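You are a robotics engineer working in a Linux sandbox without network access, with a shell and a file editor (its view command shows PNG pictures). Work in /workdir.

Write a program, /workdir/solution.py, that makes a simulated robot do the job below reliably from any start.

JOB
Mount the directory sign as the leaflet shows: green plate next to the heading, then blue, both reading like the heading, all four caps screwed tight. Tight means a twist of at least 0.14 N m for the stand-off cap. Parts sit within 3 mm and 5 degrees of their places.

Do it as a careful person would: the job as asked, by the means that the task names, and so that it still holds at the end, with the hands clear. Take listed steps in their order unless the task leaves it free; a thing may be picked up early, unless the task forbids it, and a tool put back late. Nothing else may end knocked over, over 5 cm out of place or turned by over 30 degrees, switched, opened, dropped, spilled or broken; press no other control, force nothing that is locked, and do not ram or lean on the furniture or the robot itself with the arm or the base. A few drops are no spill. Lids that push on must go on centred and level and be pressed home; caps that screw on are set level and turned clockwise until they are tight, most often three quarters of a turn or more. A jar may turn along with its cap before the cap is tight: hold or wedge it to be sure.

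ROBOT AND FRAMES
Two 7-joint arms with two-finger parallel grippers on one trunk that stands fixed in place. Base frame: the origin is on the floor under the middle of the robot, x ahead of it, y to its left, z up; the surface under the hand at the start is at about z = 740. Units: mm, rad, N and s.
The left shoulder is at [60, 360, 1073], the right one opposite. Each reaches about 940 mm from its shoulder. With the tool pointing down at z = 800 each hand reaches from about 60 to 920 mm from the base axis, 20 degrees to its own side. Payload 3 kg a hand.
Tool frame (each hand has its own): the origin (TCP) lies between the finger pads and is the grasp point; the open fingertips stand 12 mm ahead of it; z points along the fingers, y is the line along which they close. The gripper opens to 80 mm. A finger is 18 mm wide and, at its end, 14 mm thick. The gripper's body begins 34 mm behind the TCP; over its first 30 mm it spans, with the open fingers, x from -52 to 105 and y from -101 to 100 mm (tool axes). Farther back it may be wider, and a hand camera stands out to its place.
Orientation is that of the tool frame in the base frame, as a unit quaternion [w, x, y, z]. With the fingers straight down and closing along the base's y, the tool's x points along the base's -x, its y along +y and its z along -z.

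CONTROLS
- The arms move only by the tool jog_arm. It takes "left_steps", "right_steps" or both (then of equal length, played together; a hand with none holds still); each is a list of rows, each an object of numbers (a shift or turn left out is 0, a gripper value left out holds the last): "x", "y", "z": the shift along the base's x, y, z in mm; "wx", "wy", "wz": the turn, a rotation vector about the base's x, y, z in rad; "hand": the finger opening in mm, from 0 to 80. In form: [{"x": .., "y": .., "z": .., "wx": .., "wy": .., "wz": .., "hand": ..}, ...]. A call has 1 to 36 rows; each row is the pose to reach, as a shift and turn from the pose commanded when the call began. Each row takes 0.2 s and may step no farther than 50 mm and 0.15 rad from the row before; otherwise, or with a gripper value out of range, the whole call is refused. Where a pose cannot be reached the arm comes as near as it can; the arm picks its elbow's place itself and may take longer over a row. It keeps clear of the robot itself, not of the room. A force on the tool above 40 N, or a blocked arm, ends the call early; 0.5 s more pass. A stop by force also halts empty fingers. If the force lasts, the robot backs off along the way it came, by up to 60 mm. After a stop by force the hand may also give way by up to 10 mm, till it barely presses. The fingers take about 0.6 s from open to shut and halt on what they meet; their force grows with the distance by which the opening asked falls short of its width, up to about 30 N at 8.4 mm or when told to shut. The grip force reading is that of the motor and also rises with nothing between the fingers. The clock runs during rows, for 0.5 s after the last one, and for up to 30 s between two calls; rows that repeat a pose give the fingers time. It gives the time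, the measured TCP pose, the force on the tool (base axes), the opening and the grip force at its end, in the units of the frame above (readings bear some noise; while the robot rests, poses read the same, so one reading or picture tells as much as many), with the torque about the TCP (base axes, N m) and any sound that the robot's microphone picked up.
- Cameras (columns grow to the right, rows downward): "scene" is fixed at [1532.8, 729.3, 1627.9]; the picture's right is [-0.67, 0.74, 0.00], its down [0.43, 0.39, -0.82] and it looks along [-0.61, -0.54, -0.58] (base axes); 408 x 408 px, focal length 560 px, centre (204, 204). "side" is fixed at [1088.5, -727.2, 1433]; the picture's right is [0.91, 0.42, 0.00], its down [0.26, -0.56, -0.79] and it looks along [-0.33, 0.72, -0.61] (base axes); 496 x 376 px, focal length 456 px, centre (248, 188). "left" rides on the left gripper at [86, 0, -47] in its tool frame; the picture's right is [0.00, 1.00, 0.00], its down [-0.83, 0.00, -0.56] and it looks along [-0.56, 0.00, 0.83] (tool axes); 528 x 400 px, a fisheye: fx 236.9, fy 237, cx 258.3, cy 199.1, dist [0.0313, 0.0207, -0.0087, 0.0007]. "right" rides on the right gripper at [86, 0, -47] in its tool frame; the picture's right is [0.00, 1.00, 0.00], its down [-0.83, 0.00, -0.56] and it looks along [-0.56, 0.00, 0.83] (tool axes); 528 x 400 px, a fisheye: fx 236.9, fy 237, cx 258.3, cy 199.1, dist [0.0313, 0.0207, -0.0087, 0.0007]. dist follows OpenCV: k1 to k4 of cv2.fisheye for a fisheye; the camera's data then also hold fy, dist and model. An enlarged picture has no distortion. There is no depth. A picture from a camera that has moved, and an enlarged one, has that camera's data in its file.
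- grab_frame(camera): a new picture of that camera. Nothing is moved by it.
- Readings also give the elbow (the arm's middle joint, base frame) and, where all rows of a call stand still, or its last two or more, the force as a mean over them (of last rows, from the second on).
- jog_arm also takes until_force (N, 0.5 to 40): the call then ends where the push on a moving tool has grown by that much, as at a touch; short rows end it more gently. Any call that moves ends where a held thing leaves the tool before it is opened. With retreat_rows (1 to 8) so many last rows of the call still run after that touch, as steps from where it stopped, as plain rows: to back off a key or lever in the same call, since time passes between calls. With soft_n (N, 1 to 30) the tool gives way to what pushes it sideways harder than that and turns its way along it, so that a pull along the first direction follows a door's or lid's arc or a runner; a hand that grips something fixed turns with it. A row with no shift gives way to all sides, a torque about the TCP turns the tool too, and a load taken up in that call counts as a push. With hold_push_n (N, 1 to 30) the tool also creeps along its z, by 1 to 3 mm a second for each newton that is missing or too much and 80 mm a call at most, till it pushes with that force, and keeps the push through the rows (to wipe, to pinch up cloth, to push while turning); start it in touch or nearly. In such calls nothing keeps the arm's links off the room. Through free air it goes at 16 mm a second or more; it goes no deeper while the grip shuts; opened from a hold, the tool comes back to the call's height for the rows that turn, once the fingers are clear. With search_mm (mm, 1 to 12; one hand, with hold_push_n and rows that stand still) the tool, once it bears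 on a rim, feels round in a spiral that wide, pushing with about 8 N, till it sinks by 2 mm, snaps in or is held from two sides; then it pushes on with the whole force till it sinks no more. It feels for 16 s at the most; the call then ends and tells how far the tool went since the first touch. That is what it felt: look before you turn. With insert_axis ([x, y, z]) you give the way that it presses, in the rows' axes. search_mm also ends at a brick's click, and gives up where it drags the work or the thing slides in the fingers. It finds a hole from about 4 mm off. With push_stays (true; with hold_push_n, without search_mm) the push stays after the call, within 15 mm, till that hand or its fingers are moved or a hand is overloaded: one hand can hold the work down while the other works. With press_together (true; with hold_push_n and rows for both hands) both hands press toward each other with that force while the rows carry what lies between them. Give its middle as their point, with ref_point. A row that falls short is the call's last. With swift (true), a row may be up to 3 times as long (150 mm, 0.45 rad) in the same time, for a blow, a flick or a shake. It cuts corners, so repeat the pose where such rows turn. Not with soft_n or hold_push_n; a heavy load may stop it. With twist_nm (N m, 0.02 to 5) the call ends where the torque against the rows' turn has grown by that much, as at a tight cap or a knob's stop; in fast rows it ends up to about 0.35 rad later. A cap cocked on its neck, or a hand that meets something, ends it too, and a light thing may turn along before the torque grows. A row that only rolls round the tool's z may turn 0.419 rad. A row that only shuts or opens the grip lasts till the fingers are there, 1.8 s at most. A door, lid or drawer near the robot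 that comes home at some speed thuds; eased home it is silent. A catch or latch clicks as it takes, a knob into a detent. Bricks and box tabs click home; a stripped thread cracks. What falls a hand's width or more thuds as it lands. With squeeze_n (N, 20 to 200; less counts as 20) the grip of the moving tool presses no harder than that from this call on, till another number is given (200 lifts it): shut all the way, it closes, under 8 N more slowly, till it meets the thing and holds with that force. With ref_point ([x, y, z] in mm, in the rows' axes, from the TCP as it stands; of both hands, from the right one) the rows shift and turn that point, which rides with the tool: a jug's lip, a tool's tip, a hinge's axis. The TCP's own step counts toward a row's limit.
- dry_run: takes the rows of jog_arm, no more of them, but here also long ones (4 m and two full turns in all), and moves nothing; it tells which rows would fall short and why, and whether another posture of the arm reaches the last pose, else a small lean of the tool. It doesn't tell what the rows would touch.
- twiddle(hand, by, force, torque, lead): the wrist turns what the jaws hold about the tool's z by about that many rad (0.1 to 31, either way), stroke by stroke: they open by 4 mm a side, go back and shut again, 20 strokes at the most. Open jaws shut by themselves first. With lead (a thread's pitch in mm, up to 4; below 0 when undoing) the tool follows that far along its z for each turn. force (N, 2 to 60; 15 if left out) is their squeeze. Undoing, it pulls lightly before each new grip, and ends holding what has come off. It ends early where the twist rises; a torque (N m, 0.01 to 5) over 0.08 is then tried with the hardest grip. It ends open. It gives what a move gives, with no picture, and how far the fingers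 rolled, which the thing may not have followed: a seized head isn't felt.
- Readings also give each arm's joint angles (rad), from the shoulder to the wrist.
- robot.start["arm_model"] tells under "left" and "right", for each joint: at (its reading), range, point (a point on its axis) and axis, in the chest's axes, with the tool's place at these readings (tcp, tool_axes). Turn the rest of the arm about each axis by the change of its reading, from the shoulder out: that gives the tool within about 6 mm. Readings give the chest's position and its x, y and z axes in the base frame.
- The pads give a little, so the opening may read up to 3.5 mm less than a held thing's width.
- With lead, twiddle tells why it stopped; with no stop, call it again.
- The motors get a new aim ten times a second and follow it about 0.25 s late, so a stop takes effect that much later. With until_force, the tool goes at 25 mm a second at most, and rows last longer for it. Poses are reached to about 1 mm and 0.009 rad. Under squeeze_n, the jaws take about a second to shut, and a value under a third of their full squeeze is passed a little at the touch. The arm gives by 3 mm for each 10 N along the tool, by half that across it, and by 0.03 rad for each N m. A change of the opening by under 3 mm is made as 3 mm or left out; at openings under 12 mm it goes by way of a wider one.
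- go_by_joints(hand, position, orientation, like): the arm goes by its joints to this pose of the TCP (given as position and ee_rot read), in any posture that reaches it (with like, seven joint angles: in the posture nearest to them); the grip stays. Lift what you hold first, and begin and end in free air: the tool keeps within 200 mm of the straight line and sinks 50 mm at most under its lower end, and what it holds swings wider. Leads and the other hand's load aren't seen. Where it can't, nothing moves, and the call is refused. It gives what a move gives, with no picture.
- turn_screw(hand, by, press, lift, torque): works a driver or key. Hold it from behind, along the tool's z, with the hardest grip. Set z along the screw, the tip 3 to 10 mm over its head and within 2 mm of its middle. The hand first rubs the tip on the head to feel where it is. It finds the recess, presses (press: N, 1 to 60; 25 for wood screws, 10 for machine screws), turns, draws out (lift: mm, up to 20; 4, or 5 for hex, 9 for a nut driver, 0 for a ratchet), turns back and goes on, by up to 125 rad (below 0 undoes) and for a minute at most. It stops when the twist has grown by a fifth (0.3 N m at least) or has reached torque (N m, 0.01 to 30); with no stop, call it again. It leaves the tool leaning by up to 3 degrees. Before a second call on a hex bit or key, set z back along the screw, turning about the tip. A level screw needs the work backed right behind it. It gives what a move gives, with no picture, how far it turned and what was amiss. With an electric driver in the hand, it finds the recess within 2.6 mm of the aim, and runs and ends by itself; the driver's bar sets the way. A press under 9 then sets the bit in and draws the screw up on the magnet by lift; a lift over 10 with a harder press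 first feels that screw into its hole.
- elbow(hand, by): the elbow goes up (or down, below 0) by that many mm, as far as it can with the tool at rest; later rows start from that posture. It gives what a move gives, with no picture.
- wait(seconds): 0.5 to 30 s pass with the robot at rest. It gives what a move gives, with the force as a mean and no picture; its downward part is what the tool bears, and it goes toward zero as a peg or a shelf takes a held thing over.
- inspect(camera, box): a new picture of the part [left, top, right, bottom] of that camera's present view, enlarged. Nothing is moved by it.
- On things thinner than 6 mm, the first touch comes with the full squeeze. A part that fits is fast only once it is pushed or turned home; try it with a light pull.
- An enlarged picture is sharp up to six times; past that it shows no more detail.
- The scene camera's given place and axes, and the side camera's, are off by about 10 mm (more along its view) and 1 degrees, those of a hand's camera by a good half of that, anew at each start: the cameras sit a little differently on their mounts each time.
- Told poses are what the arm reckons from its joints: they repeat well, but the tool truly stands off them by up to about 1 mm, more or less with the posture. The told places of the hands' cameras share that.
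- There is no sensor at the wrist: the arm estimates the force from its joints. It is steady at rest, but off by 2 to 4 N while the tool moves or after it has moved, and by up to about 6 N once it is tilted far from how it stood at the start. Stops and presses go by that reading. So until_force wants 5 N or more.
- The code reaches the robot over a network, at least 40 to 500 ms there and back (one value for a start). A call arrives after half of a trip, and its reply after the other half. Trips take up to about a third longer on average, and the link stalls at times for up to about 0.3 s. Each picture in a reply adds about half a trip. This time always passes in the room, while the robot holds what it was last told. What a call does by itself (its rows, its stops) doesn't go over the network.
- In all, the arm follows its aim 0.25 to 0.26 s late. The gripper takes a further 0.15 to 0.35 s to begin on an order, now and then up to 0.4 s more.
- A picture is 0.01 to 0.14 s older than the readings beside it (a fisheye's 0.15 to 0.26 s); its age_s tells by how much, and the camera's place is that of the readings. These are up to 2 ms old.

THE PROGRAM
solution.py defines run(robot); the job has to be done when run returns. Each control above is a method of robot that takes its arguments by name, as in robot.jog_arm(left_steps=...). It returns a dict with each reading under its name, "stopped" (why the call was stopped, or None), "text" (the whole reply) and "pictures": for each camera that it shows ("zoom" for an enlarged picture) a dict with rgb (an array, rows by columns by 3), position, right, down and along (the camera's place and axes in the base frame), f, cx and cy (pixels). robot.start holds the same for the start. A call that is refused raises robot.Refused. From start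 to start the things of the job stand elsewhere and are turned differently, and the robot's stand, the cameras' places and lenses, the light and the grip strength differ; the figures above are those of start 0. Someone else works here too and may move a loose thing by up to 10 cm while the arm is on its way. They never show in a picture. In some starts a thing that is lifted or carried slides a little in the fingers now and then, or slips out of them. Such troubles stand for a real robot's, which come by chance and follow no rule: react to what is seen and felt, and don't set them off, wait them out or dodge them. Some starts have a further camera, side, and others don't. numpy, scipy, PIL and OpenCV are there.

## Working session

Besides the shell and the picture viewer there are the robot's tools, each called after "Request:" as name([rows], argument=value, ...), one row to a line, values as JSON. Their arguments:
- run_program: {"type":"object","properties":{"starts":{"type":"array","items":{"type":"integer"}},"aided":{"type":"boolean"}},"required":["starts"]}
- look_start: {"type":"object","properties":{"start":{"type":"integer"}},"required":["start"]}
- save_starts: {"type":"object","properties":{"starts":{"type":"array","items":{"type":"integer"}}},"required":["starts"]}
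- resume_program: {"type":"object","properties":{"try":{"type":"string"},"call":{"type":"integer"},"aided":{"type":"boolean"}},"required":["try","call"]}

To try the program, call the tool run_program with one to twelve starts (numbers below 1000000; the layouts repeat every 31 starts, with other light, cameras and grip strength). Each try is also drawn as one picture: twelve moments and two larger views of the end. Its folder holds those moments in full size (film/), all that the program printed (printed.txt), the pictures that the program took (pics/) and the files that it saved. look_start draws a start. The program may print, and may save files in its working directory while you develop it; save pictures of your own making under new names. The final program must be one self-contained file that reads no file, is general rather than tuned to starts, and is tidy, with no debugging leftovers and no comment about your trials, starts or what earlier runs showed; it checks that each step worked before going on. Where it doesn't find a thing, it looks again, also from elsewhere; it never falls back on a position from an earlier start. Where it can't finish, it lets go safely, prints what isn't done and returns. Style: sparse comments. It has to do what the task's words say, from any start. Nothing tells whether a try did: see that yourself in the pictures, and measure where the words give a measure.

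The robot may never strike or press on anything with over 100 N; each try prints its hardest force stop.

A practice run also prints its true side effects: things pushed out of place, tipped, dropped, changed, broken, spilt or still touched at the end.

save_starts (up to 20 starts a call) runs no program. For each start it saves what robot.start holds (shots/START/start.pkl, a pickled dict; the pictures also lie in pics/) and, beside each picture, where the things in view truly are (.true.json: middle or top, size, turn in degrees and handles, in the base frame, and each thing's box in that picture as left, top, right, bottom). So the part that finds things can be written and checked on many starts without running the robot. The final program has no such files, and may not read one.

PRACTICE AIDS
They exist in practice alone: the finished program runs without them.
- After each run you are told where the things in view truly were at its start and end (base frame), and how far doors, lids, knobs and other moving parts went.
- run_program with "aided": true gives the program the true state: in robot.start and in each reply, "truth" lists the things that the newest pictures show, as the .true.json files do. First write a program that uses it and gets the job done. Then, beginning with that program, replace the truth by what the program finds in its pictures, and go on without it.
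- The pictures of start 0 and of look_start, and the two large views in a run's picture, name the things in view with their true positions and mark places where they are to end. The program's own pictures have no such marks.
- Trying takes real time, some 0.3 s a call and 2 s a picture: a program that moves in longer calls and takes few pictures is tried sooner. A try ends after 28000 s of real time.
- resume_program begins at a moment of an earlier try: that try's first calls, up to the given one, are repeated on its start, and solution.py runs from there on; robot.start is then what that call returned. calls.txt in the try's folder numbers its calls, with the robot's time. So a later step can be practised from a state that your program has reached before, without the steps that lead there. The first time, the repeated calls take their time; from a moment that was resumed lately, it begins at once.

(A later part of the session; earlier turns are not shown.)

Request:
run_program(starts=[7,11,16,29], aided=true)

```text
start 7: the program ran to its end; ended at 1024 s after 631 calls; force stops 0; side effects: none; picture: runs/020_start7/film.png
truly, at the start (base frame, mm): directory panel middle [634.0, 84.0, 764.0], turned 81.0 degrees; stand-off barrel middle [521.0, 437.0, 756.0], turned 169.0 degrees; stand-off barrel middle [513.0, 384.0, 756.0], turned -89.0 degrees; stand-off barrel middle [592.0, 312.0, 756.0], turned 75.0 degrees; stand-off barrel middle [713.0, 382.0, 756.0], turned -38.0 degrees; green door plate middle [650.0, -177.0, 760.0], turned -180.0 degrees; blue door plate middle [650.0, -273.0, 760.0], turned -180.0 degrees; stand-off cap middle [780.0, 329.0, 753.0], turned -92.0 degrees; stand-off cap middle [811.0, 374.0, 751.0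], turned 124.0 degrees; stand-off cap middle [699.0, 325.0, 753.0], turned 90.0 degrees; stand-off cap middle [669.0, 440.0, 753.0], turned 13.0 degrees; stand-off board middle [653.0, 395.0, 743.0], turned 90.0 degrees; directory leaflet middle [382.0, 182.0, 873.0], turned 89.0 degrees; plate board middle [650.0, -225.0, 749.0], turned 90.0 degrees
truly, at the end (base frame, mm): directory panel middle [632.0, 81.0, 764.0], turned 81.0 degrees; stand-off barrel middle [705.0, 179.0, 767.0], turned 166.0 degrees; stand-off barrel middle [673.0, -35.0, 767.0], turned -83.0 degrees; stand-off barrel middle [629.0, 190.0, 767.0], turned 70.0 degrees; stand-off barrel middle [598.0, -24.0, 767.0], turned -32.0 degrees; green door plate middle [614.0, 84.0, 779.0], turned 81.0 degrees; blue door plate middle [689.0, 72.0, 779.0], turned 81.0 degrees; stand-off cap middle [705.0, 179.0, 789.0], turned -103.0 degrees; stand-off cap middle [630.0, 190.0, 789.0], turned 116.0 degrees; stand-off cap middle [673.0, -35.0, 789.0], turned 76.0 degrees; stand-off cap middle [598.0, -23.0, 789.0], turned 13.0 degrees; directory leaflet middle [382.0, 182.0, 873.0], turned 89.0 degrees; printed yellow t-shirt middle [679.0, -463.0, 772.0], its own corners (two of the hem, then the upper outer ends) [[675.0, -384.0, 741.0], [683.0, -456.0, 741.0], [581.0, -512.0, 741.0], [756.0, -408.0, 741.0]], the middle of its top edge [657.0, -547.0, 745.0], 20% lying open; stand-off board middle [653.0, 395.0, 743.0], turned 91.0 degrees
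Trouble in mounting a barrel: the barrel is not where it was.
Trouble in mounting a barrel: what was held has slipped out.
DROP barrel at [600.  53. 814.] 5/9
Trouble in mounting a barrel: what was held has slipped out.
Trouble in mounting a barrel: what was held has slipped out.
Trouble in mounting the green plate: what was held has slipped out.
DROP cap at [605.  15. 823.] 9/11
Trouble in screwing on a cap: what was held has slipped out.
The sign is mounted.

start 11: the program ran to its end; ended at 1038 s after 596 calls; force stops 0; side effects: none; picture: runs/020_start11/film.png
truly, at the start (base frame, mm): directory panel middle [552.0, 116.0, 764.0], turned 172.0 degrees; stand-off barrel middle [777.0, -191.0, 756.0], turned -7.0 degrees; stand-off barrel middle [613.0, -292.0, 756.0], turned -43.0 degrees; stand-off barrel middle [671.0, -329.0, 756.0], turned 92.0 degrees; stand-off barrel middle [792.0, -249.0, 756.0], turned 45.0 degrees; green door plate middle [650.0, 327.0, 760.0], turned 0.0 degrees; blue door plate middle [650.0, 423.0, 760.0], turned 0.0 degrees; stand-off cap middle [533.0, -135.0, 753.0], turned -135.0 degrees; stand-off cap middle [342.0, -129.0, 747.0], turned 84.0 degrees; stand-off cap middle [581.0, -170.0, 753.0], turned 39.0 degrees; stand-off cap middle [625.0, -210.0, 753.0], turned 2.0 degrees; stand-off board middle [650.0, -235.0, 743.0], turned -90.0 degrees; plate board middle [650.0, 375.0, 749.0], turned -90.0 degrees
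truly, at the end (base frame, mm): directory panel middle [545.0, 115.0, 764.0], turned 172.0 degrees; stand-off barrel middle [447.0, 188.0, 767.0], turned -7.0 degrees; stand-off barrel middle [650.0, 83.0, 767.0], turned 63.0 degrees; stand-off barrel middle [436.0, 112.0, 767.0], turned 85.0 degrees; stand-off barrel middle [660.0, 157.0, 767.0], turned 39.0 degrees; green door plate middle [542.0, 98.0, 779.0], turned 172.0 degrees; blue door plate middle [553.0, 172.0, 779.0], turned 172.0 degrees; stand-off cap middle [650.0, 82.0, 789.0], turned -80.0 degrees; stand-off cap middle [436.0, 112.0, 789.0], turned 65.0 degrees; stand-off cap middle [660.0, 158.0, 789.0], turned 19.0 degrees; stand-off cap middle [446.0, 188.0, 789.0], turned 34.0 degrees; printed yellow t-shirt middle [621.0, 613.0, 772.0], its own corners (two of the hem, then the upper outer ends) [[625.0, 534.0, 741.0], [617.0, 606.0, 741.0], [719.0, 662.0, 741.0], [544.0, 558.0, 741.0]], the middle of its top edge [643.0, 697.0, 745.0], 20% lying open; plate board middle [650.0, 375.0, 749.0], turned -90.0 degrees
DROP barrel at [ 541. -126.  813.] 10/23
Trouble in mounting a barrel: what was held has slipped out.
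DROP plate at [609. 256. 811.] 10/30
Trouble in mounting the green plate: what was held has slipped out.
Trouble in mounting the green plate: what was held has slipped out.
DROP plate at [581. 120. 810.] 17/20
Trouble in mounting the green plate: what was held has slipped out.
DROP cap at [609. -54. 823.] 8/19
Trouble in screwing on a cap: what was held has slipped out.
The sign is mounted.

start 16: the program ran to its end; ended at 1385 s after 745 calls; force stops 0; side effects: none; picture: runs/020_start16/film.png
truly, at the start (base frame, mm): directory panel middle [597.0, 44.0, 764.0], turned 171.0 degrees; stand-off barrel middle [640.0, -288.0, 756.0], turned 115.0 degrees; stand-off barrel middle [675.0, -339.0, 756.0], turned -58.0 degrees; stand-off barrel middle [690.0, -379.0, 756.0], turned 79.0 degrees; stand-off barrel middle [830.0, -367.0, 756.0], turned 3.0 degrees; green door plate middle [699.0, 263.0, 760.0], turned 0.0 degrees; blue door plate middle [698.0, 359.0, 760.0], turned 0.0 degrees; stand-off cap middle [553.0, -201.0, 753.0], turned -25.0 degrees; stand-off cap middle [481.0, -162.0, 747.0], turned -2.0 degrees; stand-off cap middle [644.0, -162.0, 753.0], turned -5.0 degrees; stand-off cap middle [681.0, -258.0, 753.0], turned 87.0 degrees; stand-off board middle [700.0, -285.0, 743.0], turned -90.0 degrees; plate board middle [699.0, 311.0, 749.0], turned -90.0 degrees
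truly, at the end (base frame, mm): directory panel middle [559.0, 47.0, 764.0], turned 166.0 degrees; stand-off barrel middle [468.0, 130.0, 767.0], turned 116.0 degrees; stand-off barrel middle [449.0, 56.0, 767.0], turned -46.0 degrees; stand-off barrel middle [678.0, 78.0, 767.0], turned 77.0 degrees; stand-off barrel middle [658.0, 3.0, 767.0], turned 0.0 degrees; green door plate middle [553.0, 30.0, 779.0], turned 166.0 degrees; blue door plate middle [573.0, 104.0, 779.0], turned 166.0 degrees; stand-off cap middle [659.0, 4.0, 789.0], turned 25.0 degrees; stand-off cap middle [677.0, 77.0, 789.0], turned -10.0 degrees; stand-off cap middle [449.0, 56.0, 789.0], turned -15.0 degrees; stand-off cap middle [468.0, 130.0, 789.0], turned 97.0 degrees; printed yellow t-shirt middle [671.0, 563.0, 772.0], its own corners (two of the hem, then the upper outer ends) [[675.0, 484.0, 741.0], [667.0, 556.0, 741.0], [769.0, 612.0, 741.0], [594.0, 508.0, 741.0]], the middle of its top edge [693.0, 647.0, 745.0], 20% lying open
Trouble in mounting a barrel: the barrel is not where it was.
DROP barrel at [708. -13. 819.] 20/25
Trouble in mounting a barrel: what was held has slipped out.
DROP plate at [660. 163. 817.] 12/27
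Trouble in mounting the green plate: what was held has slipped out.
DROP plate at [579.  37. 810.] 15/16
Trouble in mounting the green plate: what was held has slipped out.
Trouble in mounting the green plate: the panel is out of reach.
DROP cap at [678. -40. 823.] 13/19
Trouble in screwing on a cap: what was held has slipped out.
The sign is mounted.

start 29: the program ran to its end; ended at 709 s after 361 calls; force stops 0; side effects: none; picture: runs/020_start29/film.png
truly, at the start (base frame, mm): directory panel middle [671.0, -24.0, 764.0], turned 97.0 degrees; stand-off barrel middle [592.0, 215.0, 756.0], turned 153.0 degrees; stand-off barrel middle [532.0, 366.0, 756.0], turned -96.0 degrees; stand-off barrel middle [599.0, 168.0, 756.0], turned -31.0 degrees; stand-off barrel middle [669.0, 343.0, 756.0], turned 165.0 degrees; green door plate middle [650.0, -277.0, 760.0], turned -180.0 degrees; blue door plate middle [650.0, -373.0, 760.0], turned -180.0 degrees; stand-off cap middle [746.0, 181.0, 753.0], turned -136.0 degrees; stand-off cap middle [756.0, 258.0, 753.0], turned 115.0 degrees; stand-off cap middle [705.0, 166.0, 753.0], turned 6.0 degrees; stand-off cap middle [680.0, 277.0, 753.0], turned -150.0 degrees; directory leaflet middle [390.0, -20.0, 873.0], turned 90.0 degrees; plate board middle [650.0, -325.0, 749.0], turned 90.0 degrees; stand-off board middle [650.0, 285.0, 743.0], turned 90.0 degrees
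truly, at the end (base frame, mm): directory panel middle [671.0, -24.0, 764.0], turned 97.0 degrees; stand-off barrel middle [622.0, 138.0, 749.0], turned 178.0 degrees; stand-off barrel middle [668.0, -134.0, 767.0], turned -100.0 degrees; stand-off barrel middle [596.0, 136.0, 749.0], turned -3.0 degrees; stand-off barrel middle [639.0, 80.0, 767.0], turned -179.0 degrees; green door plate middle [650.0, -277.0, 760.0], turned -180.0 degrees; blue door plate middle [650.0, -373.0, 760.0], turned -180.0 degrees; stand-off cap middle [746.0, 181.0, 753.0], turned -136.0 degrees; stand-off cap middle [756.0, 258.0, 753.0], turned 115.0 degrees; stand-off cap middle [705.0, 166.0, 753.0], turned 6.0 degrees; stand-off cap middle [680.0, 277.0, 753.0], turned -150.0 degrees; printed yellow t-shirt middle [679.0, -563.0, 772.0], its own corners (two of the hem, then the upper outer ends) [[675.0, -484.0, 741.0], [683.0, -556.0, 741.0], [581.0, -612.0, 741.0], [756.0, -508.0, 741.0]], the middle of its top edge [657.0, -647.0, 745.0], 20% lying open; plate board middle [650.0, -325.0, 749.0], turned 90.0 degrees; stand-off board middle [650.0, 285.0, 743.0], turned 90.0 degrees
Trouble in mounting a barrel: what was held has slipped out.
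DROP barrel at [626. 113. 818.] 7/9
Trouble in mounting a barrel: what was held has slipped out.
Trouble in mounting a barrel: no barrel is found within reach.
Trouble in mounting a barrel: the left arm met something on its way down.
Trouble in mounting a barrel: no barrel is found within reach.
Trouble in mounting a barrel: no barrel is found within reach.
Trouble in mounting a barrel: no barrel is found within reach.
Trouble in mounting a barrel: no barrel is found within reach.
Trouble in mounting a barrel: no barrel is found within reach.
Trouble in mounting a barrel: no barrel is found within reach.
Trouble in mounting a barrel: no barrel is found within reach.
Gave up mounting a barrel.
Not done: 2 barrels not mounted, 4 caps not tight, the green plate not mounted, the blue plate not mounted.
```

```bash
cd /workdir; ./tr 020_start29 "Trouble" 4 0 170 | grep -v "None$" | head -36; grep -n "find_part.*barrel" runs/020_start29/trace.txt | tail -3 | cut -c1-120
```

```text
 [51 t95] #19 find_part [26] barrel [600.08 168.17 756. ] tilt 0.0 m 0.86 err [1.08 0.17 0. ] tilt 0 yaw -31.0
 [53 t98] lower short 0.3 left [599.8 168.3 761.4] yaw 1.05 F [0.5 0.5 -2. ] op 30.6 g 0.1
 [54 t100] grip left [599.8 168.4 761.5] yaw 1.05 F [0.6 0.5 -2. ] op 18.3 g 30.2
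 [56 t102] STOP stopped in row 4 (left hand): the held thing left the tool; the commanded pose is now the measured o
Trouble in mounting a barrel: what was held has slipped out.
--
 [80 t152] #30 find_part [36] barrel [592.91 215.52 756. ] tilt 0.0 m 0.85 err [0.91 0.52 0. ] tilt 0 yaw 153.0
 [82 t155] lower short 0.4 left [593.2 215.5 761.5] yaw -1.57 F [1. -1.1 -1.8] op 30.3 g 0.3
 [83 t157] grip left [593.2 215.4 761.6] yaw -1.57 F [1. -0.9 -1.9] op 18.0 g 30.5
DROP barrel at [626. 113. 818.] 7/9
Trouble in mounting a barrel: what was held has slipped out.
--
 [130 t246] #45 find_held [50] barrel [671.05 -133.07 817.6 ] tilt 0.6 m 0.90 err [1.05 -0.07 -0.4 ] tilt 0 yaw -99.0
 [130 t246] #46 find_stud [50] [668.56 -133.55 788.8 ] shift [-0.5 -0.12 0. ] m 0.91
 [132 t250] lower short 0.5 left [667.7 -134.4 772.4] yaw -1.21 F [2.1 -1.5 -2.7] op 18.0 g 29.0
 [135 t252] sees_on_stud barrel 0 True panel [671.55 -23.5 756.8 ]
Trouble in mounting a barrel: no barrel is found within reach.
--
 [181 t340] #71 find_part [75] barrel [622.5 139.34 749.5 ] tilt 90.0 m 0.82 err [0.5 1.34 0.5 ] tilt 90 yaw 178.0
 [183 t344] lower short 15.9 left [623.1 140.6 772.5] yaw -1.61 F [1.6 -2.1 -1.4] op 30.3 g 0.1
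 [184 t345] lower short 15.9 left [623.4 140.3 772.5] yaw -1.62 F [1.9 -0.6 0. ] op 30.3 g 0.0
Trouble in mounting a barrel: the left arm met something on its way down.
--
 [203 t379] #80 find_part [83] barrel [621.23 137.72 749.5 ] tilt 90.0 m 0.87 err [-0.77 -0.28 0.5 ] tilt 90 yaw 178.0
 [206 t394] #81 find_part [84] barrel [622.74 139.15 749.5 ] tilt 90.0 m 0.77 err [0.74 1.15 0.5 ] tilt 90 yaw 178.0
 [207 t394] #82 find_part [85] barrel [597.44 137.39 749.5 ] tilt 90.0 m 0.75 err [1.44 1.39 0.5 ] tilt 90 yaw -3.0
 [209 t396] #83 find_part [86] barrel [597.41 137.33 749.5 ] tilt 90.0 m 0.75 err [1.41 1.33 0.5 ] tilt 90 yaw -3.0
Trouble in mounting a barrel: no barrel is found within reach.
--
 [227 t430] #92 find_part [94] barrel [621.18 137.78 749.5 ] tilt 90.0 m 0.86 err [-0.82 -0.22 0.5 ] tilt 90 yaw 178.0
 [230 t444] #93 find_part [95] barrel [622.42 139.39 749.5 ] tilt 90.0 m 0.79 err [0.42 1.39 0.5 ] tilt 90 yaw 178.0
 [231 t444] #94 find_part [96] barrel [597.31 137.54 749.5 ] tilt 90.0 m 0.74 err [1.31 1.54 0.5 ] tilt 90 yaw -3.0
 [233 t447] #95 find_part [97] barrel [597.3 137.38 749.5 ] tilt 90.0 m 0.75 err [1.3 1.38 0.5 ] tilt 90 yaw -3.0
Trouble in mounting a barrel: no barrel is found within reach.
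--
 [252 t480] #104 find_part [105] barrel [621.47 137.99 749.5 ] tilt 90.0 m 0.86 err [-0.53 -0.01 0.5 ] tilt 90 yaw 178.0
190:  [355 t700] #153 find_part [150] barrel [622.56 139.29 749.5 ] tilt 90.0 m 0.78 err [0.56 1.29 0.5 ] tilt 90 yaw 17
191:  [356 t700] #154 find_part [151] barrel [597.44 137.35 749.5 ] tilt 90.0 m 0.74 err [1.44 1.35 0.5 ] tilt 90 yaw -3
192:  [358 t702] #155 find_part [152] barrel [597.39 136.98 749.5 ] tilt 90.0 m 0.78 err [1.39 0.98 0.5 ] tilt 90 yaw -3
```

```bash
cd /workdir && ./tr 020_start16 "DROP plate at \[579" 0 60 190 | grep -v "None$\|find_part" | head -44
```

```text
DROP plate at [579. 37. 810.] 15/16
Trouble in mounting the green plate: what was held has slipped out.
 [215 t405] #61 find_panel [69, 70, 71, 72, 73, 74] [597.55 43.67 756.8 ] yaw 171.14 tilt 0.0 err [0.55 -0.33 -7.2 ] tilt 0 yaw 171.0
 [217 t415] sees_mounted False
 [217 t415] DRAG ['green', 'blue', 0, 2, 1, 3] left 2 [-5. -8.66 0. ] tilt 0.0 expect (591.7+37.6j) 169.9
 [220 t436] #69 find_stud [76] [714.07 83.68 788.8 ] shift [0.88 -0.65 0. ] m 0.91
 [222 t439] lower short 0.4 left [714.2 83.9 791.6] yaw -0.52 F [-1.2 2.7 2.7] op 18.2 g 0.0
 [223 t440] grip left [714.2 83.9 791.4] yaw -0.52 F [-1. 2.7 2.7] op 5.2 g 31.9
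 [239 t463] #70 find_panel [77, 78, 79, 80, 81, 82] [592.59 39.41 756.8 ] yaw 169.79 tilt 0.0 err [-0.41 0.41 -7.2 ] tilt 0 yaw 170.0
 [239 t463] DRAG ['green', 'blue', 0, 2, 1, 3] left 0 [-10. -0. 0.] tilt 0.0 expect (583+40.6j) 169.1
 [242 t486] #73 find_stud [83] [697.24 2.14 788.8 ] shift [1.55 -0.41 0. ] m 0.86
 [244 t489] lower short 0.7 left [697.4 1.6 791.7] yaw -1.57 F [-0.1 2.2 1.1] op 17.8 g 0.1
 [245 t491] grip left [697.1 1.6 791.5] yaw -1.57 F [0.4 2.2 1.1] op 5.2 g 39.0
 [262 t514] #74 find_panel [84, 85, 86, 87, 88, 89] [586.21 40.57 756.8 ] yaw 168.98 tilt 0.0 err [0.21 -0.43 -7.2 ] tilt 0 yaw 169.0
 [262 t514] DRAG ['green', 'blue', 0, 2, 1, 3] right 0 [-10. -0. 0.] tilt 0.0 expect (576.7+41.8j) 168.3
 [264 t532] #77 find_stud [90] [689.19 2.06 788.8 ] shift [0.41 -0.19 0. ] m 0.88
 [266 t535] lower short 1.0 right [688.6 2.8 791. ] yaw 1.57 F [-2.7 0. -0.9] op 17.8 g 0.1
 [267 t536] grip right [689.2 2.1 791.6] yaw 1.57 F [-2.5 -0.6 -0.6] op 5.2 g 39.4
 [283 t559] #78 find_panel [91, 92, 93, 94, 95, 96] [578.19 41.63 756.8 ] yaw 168.15 tilt 0.0 err [-0.81 -0.37 -7.2 ] tilt 0 yaw 168.0
 [283 t559] DRAG ['green', 'blue', 0, 2, 1, 3] left 0 [-10. -0. 0.] tilt 0.0 expect (568.7+42.9j) 167.5
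 [285 t578] #81 find_stud [97] [681.85 1.08 788.8 ] shift [1.65 -0.76 0. ] m 0.85
 [287 t580] lower short 0.3 left [681.7 1. 791.5] yaw -1.57 F [-1. 1.2 0.7] op 18.0 g 0.1
 [288 t582] grip left [681.2 1. 791.2] yaw -1.57 F [-2.4 -0.9 0.9] op 5.2 g 39.6
 [304 t605] #82 find_panel [98, 99, 100, 101, 102, 103] [571.54 43.41 756.8 ] yaw 167.55 tilt 0.0 err [-0.46 0.41 -7.2 ] tilt 0 yaw 168.0
 [304 t605] DRAG ['green', 'blue', 0, 2, 1, 3] right 0 [-10. -0. 0.] tilt 0.0 expect (562.1+44.7j) 166.8
 [307 t625] #85 find_stud [104] [674.01 2.65 788.8 ] shift [0.89 0.1 0. ] m 0.88
 [309 t628] lower short 0.8 right [673.6 3.3 791.1] yaw 1.57 F [-1.5 -0.2 -0.6] op 18.0 g 0.1
 [310 t629] grip right [673.6 2.5 790.8] yaw 1.58 F [-1.9 -0.1 -0.1] op 5.2 g 39.1
 [326 t651] #86 find_panel [105, 106, 107, 108, 109, 110] [564.13 43.91 756.8 ] yaw 166.54 tilt 0.0 err [0.13 -0.09 -7.2 ] tilt 0 yaw 167.0
 [326 t651] DRAG ['green', 'blue', 0, 2, 1, 3] left 0 [-10. -0. 0.] tilt 0.0 expect (554.7+45.2j) 165.8
 [328 t671] #89 find_stud [111] [666.4 0.82 788.8 ] shift [1.42 -0.46 0. ] m 0.87
 [330 t674] lower short 0.4 left [666.8 0.7 791.3] yaw -1.57 F [-0.2 0.3 2.9] op 18.5 g 0.0
 [331 t676] grip left [666.6 0.7 791.4] yaw -1.57 F [0.4 0.1 2.5] op 5.2 g 38.4
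 [347 t698] #90 find_panel [112, 113, 114, 115, 116, 117] [557. 44.77 756.8 ] yaw 166.26 tilt 0.0 err [-1. -0.23 -7.2 ] tilt 0 yaw 166.0
 [347 t698] DRAG ['green', 'blue', 0, 2, 1, 3] right 0 [-10. -0. 0.] tilt 0.0 expect (547.6+46.1j) 165.5
 [349 t719] #93 find_stud [118] [658.69 1.05 788.8 ] shift [1.05 -0.59 0. ] m 0.86
 [351 t722] lower short 0.5 right [658.7 1.4 791.7] yaw 1.57 F [-1.3 -0.3 -1. ] op 18.0 g 0.1
 [352 t724] grip right [658.5 1.5 790.9] yaw 1.57 F [-1. -0.1 -0.8] op 5.2 g 39.2
 [368 t747] #94 find_panel [119, 120, 121, 122, 123, 124] [549.16 45.63 756.8 ] yaw 164.84 tilt 0.0 err [-0.84 -0.37 -7.2 ] tilt 0 yaw 165.0
 [368 t747] DRAG ['green', 'blue', 0, 2, 1, 3] left 2 [5. 8.66 0. ] tilt 0.0 expect (554.9+51.3j) 166.3
 [370 t766] #97 find_stud [125] [670.3 72.86 788.8 ] shift [1.73 -0.51 0. ] m 0.91
 [372 t769] lower short 0.5 left [670.2 73.3 791.4] yaw -0.53 F [-0.5 1.4 2.1] op 18.0 g 0.1
 [373 t771] grip left [670.2 73.3 791.5] yaw -0.53 F [-0.6 1.7 2. ] op 5.2 g 38.9
 [389 t792] #98 find_panel [126, 127, 128, 129, 130, 131] [553.74 50.11 756.8 ] yaw 166.57 tilt 0.0 err [-0.26 0.11 -7.2 ] tilt 0 yaw 167.0
```

```bash
cd /workdir && wc -l src/*.py && cat src/p7_plan.py
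```

```text
  184 src/p1_base.py
  221 src/p2_view.py
  225 src/p3_survey.py
  144 src/p4_close.py
  152 src/p5_world.py
  267 src/p6_arm.py
  232 src/p7_plan.py
  458 src/p8_job.py
 1883 total
# ---------------------------------------------------------------- planning

GRIP_HEIGHT = 15.3
PITCHES = (0, 0.2, -0.2, -0.35, 0.4, 0.5, 0.6, 0.7, 0.77, 0.85)
PANEL_GYRATION = 21000.0


@dataclass
class Grasp:
    arm: Arm
    pose: tuple
    width: float
    opening: float
    cost: float


def backed_off(pose, distance):
    """The pose drawn upward within the plane between the fingers."""
    across = pose[1][:, 1]
    return shifted(pose, distance * unit(Z - across * across[2]))


def approach_cost(arm, pose, opening, obstacles):
    worst = 0
    for distance in (0, 15, 45):
        worst = max(worst, arm.cost(backed_off(pose, distance), opening, obstacles))
        if worst == np.inf:
            return worst
    worst += sum(25 * (apart(failed[0], pose[0]) < 20) * (1 + (failed[1][:, 0] @ pose[1][:, 0] > 0.9))
                 for failed in arm.setbacks)
    return worst + 0.5 * abs(arm.coordinates(pose)[5] - arm.coordinates(arm.pose)[5])


def part_grasps(arm, part, pitches):
    """The ways to take a part, best first. At pitch 0 a standing part is taken along its axis."""
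    if apart(part.centre, arm.shoulder) > UPRIGHT_REACH + 110:
        return []
    kind, obstacles = part.kind, arm.world.obstacles(part)
    if abs(part.axis[2]) > 0.7:
        up, lift = part.axis * np.sign(part.axis[2]), GRIP_HEIGHT - kind.height / 2
        holds = [(turn(swing(Z, up)) @ tool_axes(yaw), 2 * kind.radius) for yaw in YAWS]
    else:
        up, lift = Z, GRIP_HEIGHT - kind.radius
        holds = [(tool_axes(heading(part.axis) + k * np.pi / 2), (2 * kind.radius, kind.height)[k % 2]) for k in range(4)]
    grasps = []
    for higher, play in (0, PLAY), (3.5, PLAY / 2):
        for (axes, width), pitch in product(holds, pitches):
            point = part.centre + (lift + higher + 2.2 * abs(pitch) ** 0.5) * up - 3.5 * np.sin(pitch) * axes[:, 0]
            pose = point, axes @ turn(pitch * Y)
            cost = approach_cost(arm, pose, width + play, obstacles) + 6 * abs(pitch) + 15 * abs(axes[2, 1]) + 5 * higher
            if cost < np.inf:
                grasps.append(Grasp(arm, pose, width, width + play, cost))
        if len(grasps) >= len(pitches):
            break
    return sorted(grasps, key=lambda grasp: grasp.cost)


def landing(held):
    """How a held part is set down as upright as the hand allows: its tilt, and the tool's pose over the spot."""
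    kind, hand, options = held.kind, hand_spheres(2 * held.kind.radius + PLAY), []
    for axis in (held.axis, -held.axis) if kind is BARREL else (held.axis,):
        righting = swing(tool_axes(0) @ axis, Z)
        for share in np.linspace(0, 1, int(np.linalg.norm(righting) / 0.04) + 2):
            axes = turn(share * righting) @ tool_axes(0)
            part = Part(kind, axes @ held.centre, axes @ axis)
            origin = (part.half_height + 1.5) * Z - part.centre
            if (hand[:, :3] @ axes[2] - hand[:, 3]).min() + origin[2] > 1:
                options.append((part.tilt, (origin, axes)))
    if not options:
        raise Miss(f"the {kind.name} sits too deep between the fingers")
    best = min(options, key=lambda option: option[0])
    stands_up = best[0] < np.arctan2(kind.radius, kind.height / 2) - 0.14
    return best if stands_up else min(options, key=lambda option: abs(option[0] - np.pi / 2))


def set_down_pose(arm, held, takers, near):
    """A pose that sets the held part on a free spot from which one of the takers can lift it upright."""
    tilt, inner = landing(held)
    kind, obstacles, found = held.kind, arm.world.obstacles(), []

    def detour(spot):
        return apart(spot, near) + 300 * (spot[2] != BOARD_TOP)

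    for spot in sorted(arm.world.free_spots(), key=detour):
        nearby = [taker for taker in takers if apart(spot, taker.shoulder) < UPRIGHT_REACH - 15]
        if not nearby or apart(spot, arm.shoulder) > UPRIGHT_REACH:
            continue
        poses = [compose((spot, turn(yaw * Z)), inner) for yaw in YAWS]
        # A part that will still lie is best righted next if it lies across the arm's reach.
        outward = unit(at_height(spot - arm.shoulder, 0)) * (tilt > 1.2)
        costs = [approach_cost(arm, pose, 2 * kind.radius + PLAY, obstacles) + 15 * abs(pose[1] @ held.axis @ outward)
                 for pose in poses]
        if min(costs) < np.inf:
            again = [grasp.cost for taker in nearby
                     for grasp in part_grasps(taker, Part(kind, spot + kind.height / 2 * Z, Z), [0])[:6]]
            if len(again) >= 6:
                found.append((min(costs) + np.mean(again) + 0.03 * detour(spot), poses[np.argmin(costs)]))
        if len(found) == 40 or sum(cost < 25 for cost, _ in found) == 10:
            break
    return min(found, key=lambda option: option[0])[1] if found else None


def turning_range(arm, index):
    """The longest run of yaws through which the hand is free to turn over a stud."""
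    world = arm.world
    point, obstacles = world.stud(index, world.stud_floor(index) + GRIP_HEIGHT), world.obstacles(index)
    if apart(point, arm.shoulder) > UPRIGHT_REACH:
        return []
    yaws = arm.middle_yaw(point) + np.linspace(-2.25, 2.25, 19)
    runs = groupby(yaws, lambda yaw: arm.cost((point, tool_axes(yaw)), 2 * CAP.radius + PLAY, obstacles) < 8)
    return max((list(run) for free, run in runs if free), key=len, default=[])


def stud_workers(arms, index):
    return [arm for arm in arms if len(turning_range(arm, index)) > 5]


def plate_grasp(arms, name):
    """The best way to take a plate across its width that also brings it to its seat."""
    world, grasps = arms[0].world, []
    obstacles, width = world.obstacles(name), 2 * PLATE_HALF[1]
    for arm, end, offset, lift in product(arms, (0, np.pi), (22, 34, 46), (0, 6, 11.7)):
        inner = compose(flat_frame(0, 0, end, lift), (-offset * X, tool_axes(0)))
        pose = compose(world.plates[name], inner)
        cost = approach_cost(arm, pose, width + 16, obstacles) + 0.1 * offset + 2 * lift
        if cost < np.inf:
            cost += approach_cost(arm, compose(world.plate_seat(name), inner), width + 7, obstacles)
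        grasps.append(Grasp(arm, pose, width, width + 16, cost))
    best = min(grasps, key=lambda grasp: grasp.cost)
    return best if best.cost < np.inf else None


def within_reach(arms, place):
    """Whether the work at a place, which is a stud's index or a plate's name, can be done."""
    return bool(plate_grasp(arms, place) if place in PLATE_ROW else stud_workers(arms, place))


def flat(points):
    return np.asarray(points)[..., :2] @ [1, 1j]


def trail(centre, turned, stud, step):
    """The panel's centre and turn, as complex numbers, after it has trailed behind a stud for a short step."""
    lever = -stud * turned
    spin = np.exp(-1j * (lever.conjugate() * step).imag / (np.abs(lever) ** 2 + PANEL_GYRATION))
    return centre + step + lever * (spin - 1), turned * spin


def stud_pull(arms, index, shift):
    """The arm and its grasp for pulling the panel by a stud, or None."""
    world, grasps = arms[0].world, []
    obstacles = world.obstacles(index)
    for arm, yaw, pitch in product(arms, YAWS, (0, -0.3, 0.3)):
        point = world.stud(index, max(STUD_TOP - 8, world.stud_floor(index) + 14.5 + 7 * abs(pitch)))
        if apart(point, arm.shoulder) < UPRIGHT_REACH:
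            pose = point, tool_axes(yaw) @ turn(pitch * Y)
            cost = sum(approach_cost(arm, shifted(pose, k * shift), 18, obstacles) for k in (0, 1))
            cost += 30 * abs(pitch) + 6 * abs(np.cos(yaw - heading(shift)))
            grasps.append(Grasp(arm, pose, 2 * STUD_RADIUS, 18, cost))
    return min((grasp for grasp in grasps if grasp.cost < np.inf), key=lambda grasp: grasp.cost, default=None)


def plan_drag(arms, places):
    """The first of a few pulls that bring the first of the places within reach, and if possible those after it."""
    world = arms[0].world
    studs, rim = flat(STUDS)[:, None], flat(border(PANEL_HALF)[::4])[:, None]
    plate_arm = min(arms, key=lambda arm: sum(apart(plate[0], arm.shoulder) for plate in world.plates.values()))
    part_arm = min(arms, key=lambda arm: sum(apart(part.centre, arm.shoulder) for part in world.parts))
    distances = world.obstacles("panel").distances(CHART.reshape(-1, 3) + (TABLE + 4) * Z)
    room = distances.min(0).reshape(CHART.shape[:2]).T.copy()

    def clearance(centre, turned):
        cells = (centre + rim * turned - flat(CHART[0, 0])) / CELL
        return sample(room, np.dstack([cells.real, cells.imag])).min((0, 2))

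    def overreach(points, some=arms):
        return np.min([np.abs(points - flat(arm.shoulder)) for arm in some], 0) - UPRIGHT_REACH

    def awkwardness(tips):
        from_leaflet = ((tips - flat(world.leaflet[0])) / flat(world.leaflet[1][:, 0])).real
        over = dict(enumerate(np.maximum(overreach(tips), 74 - from_leaflet)))
        over.update(zip(PLATE_ROW, overreach((tips[::2] + tips[1::2]) / 2, [plate_arm])))
        over = np.array([over[place] for place in places])
        weights = np.r_[90, 22 * 0.9 ** np.arange(len(places) - 1)]
        return (weights @ (np.clip(1 + over / 16, 0, 1) + (over > -3)) + 2 * np.maximum(over[0], 0)
                + 6 * (overreach(tips, [part_arm]) > -8).sum(0))

    # A row of the search holds the centre, the turn, the effort so far, and the first pull's stud and shift.
    beam, plans = np.array([[flat(world.panel[0]), flat(world.panel[1][:, 0]), 0, 0, 0]]), []
    pulls = grid(sorted(set(range(4)) - world.filled[CAP]), YAWS)
    for depth in range(4):
        rows = np.repeat(beam, len(pulls), 0)
        index, angle = np.tile(pulls, (len(beam), 1)).T
        stud, step, found = studs[index.astype(int), 0], 10 * np.exp(1j * angle), []
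        start, least = rows[:, 0] + stud * rows[:, 1], np.minimum(clearance(*rows.T[:2]) - 0.3, 5)
        free = np.ones(len(rows), bool)
        for count in range(1, 15):
            rows[:, 0], rows[:, 1] = trail(rows[:, 0], rows[:, 1], stud, step)
            rows[:, 2] += 1 + 15 * (count == 1)
            if depth == 0:
                rows[:, 3], rows[:, 4] = index, count * step
            free &= np.any([overreach(np.array([start, start + count * step]), [arm]).max(0) < 0 for arm in arms], 0)
            free[free] = clearance(*rows[free].T[:2]) > least[free]
            found.append(rows[free])
        found = np.vstack(found)
        costs = awkwardness(found[:, 0] + studs * found[:, 1]) + found[:, 2].real
        found, costs = found[costs.argsort()], np.sort(costs)
        cells = np.rint([found[:, 0].real / 14, found[:, 0].imag / 14, np.angle(found[:, 1]) / 0.07])
        best = np.sort(np.unique(cells, axis=1, return_index=True)[1])[:1200]
        beam, plans = found[best], plans + list(zip(costs[best], found[best]))
    for _, row in sorted(plans, key=lambda plan: plan[0])[:40]:
        index, shift = int(row[3].real), np.array([row[4].real, row[4].imag, 0])
        grasp = stud_pull(arms, index, shift)
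        if grasp:
            return grasp, index, shift
    raise Miss("the panel cannot be drawn within reach")


def lookouts(arm, point, height):
    """Poses at a height from which the hand's camera sees a point, with their costs."""
    obstacles, homeward = arm.world.obstacles(), unit(at_height(arm.shoulder - point, 0))
    for back, out in sorted(product((0, 40, 80, 120, 160), (0, 50, 100)), key=sum):
        place = at_height(point, height) + back * homeward + out * arm.world.leaflet[1][:, 0]
        if apart(place, arm.shoulder) < UPRIGHT_REACH - 10:
            poses = [(place, tool_axes(yaw)) for yaw in arm.middle_yaw(place) + np.linspace(-2.2, 2.2, 17)]
            costs = [approach_cost(arm, pose, arm.opening, obstacles) + 0.05 * (back + out) for pose in poses]
            found = [(cost, pose) for cost, pose in zip(costs, poses) if cost < 18 and arm.has_in_view(pose, point)]
            if len(found) > 2:
                return found
    return []
```

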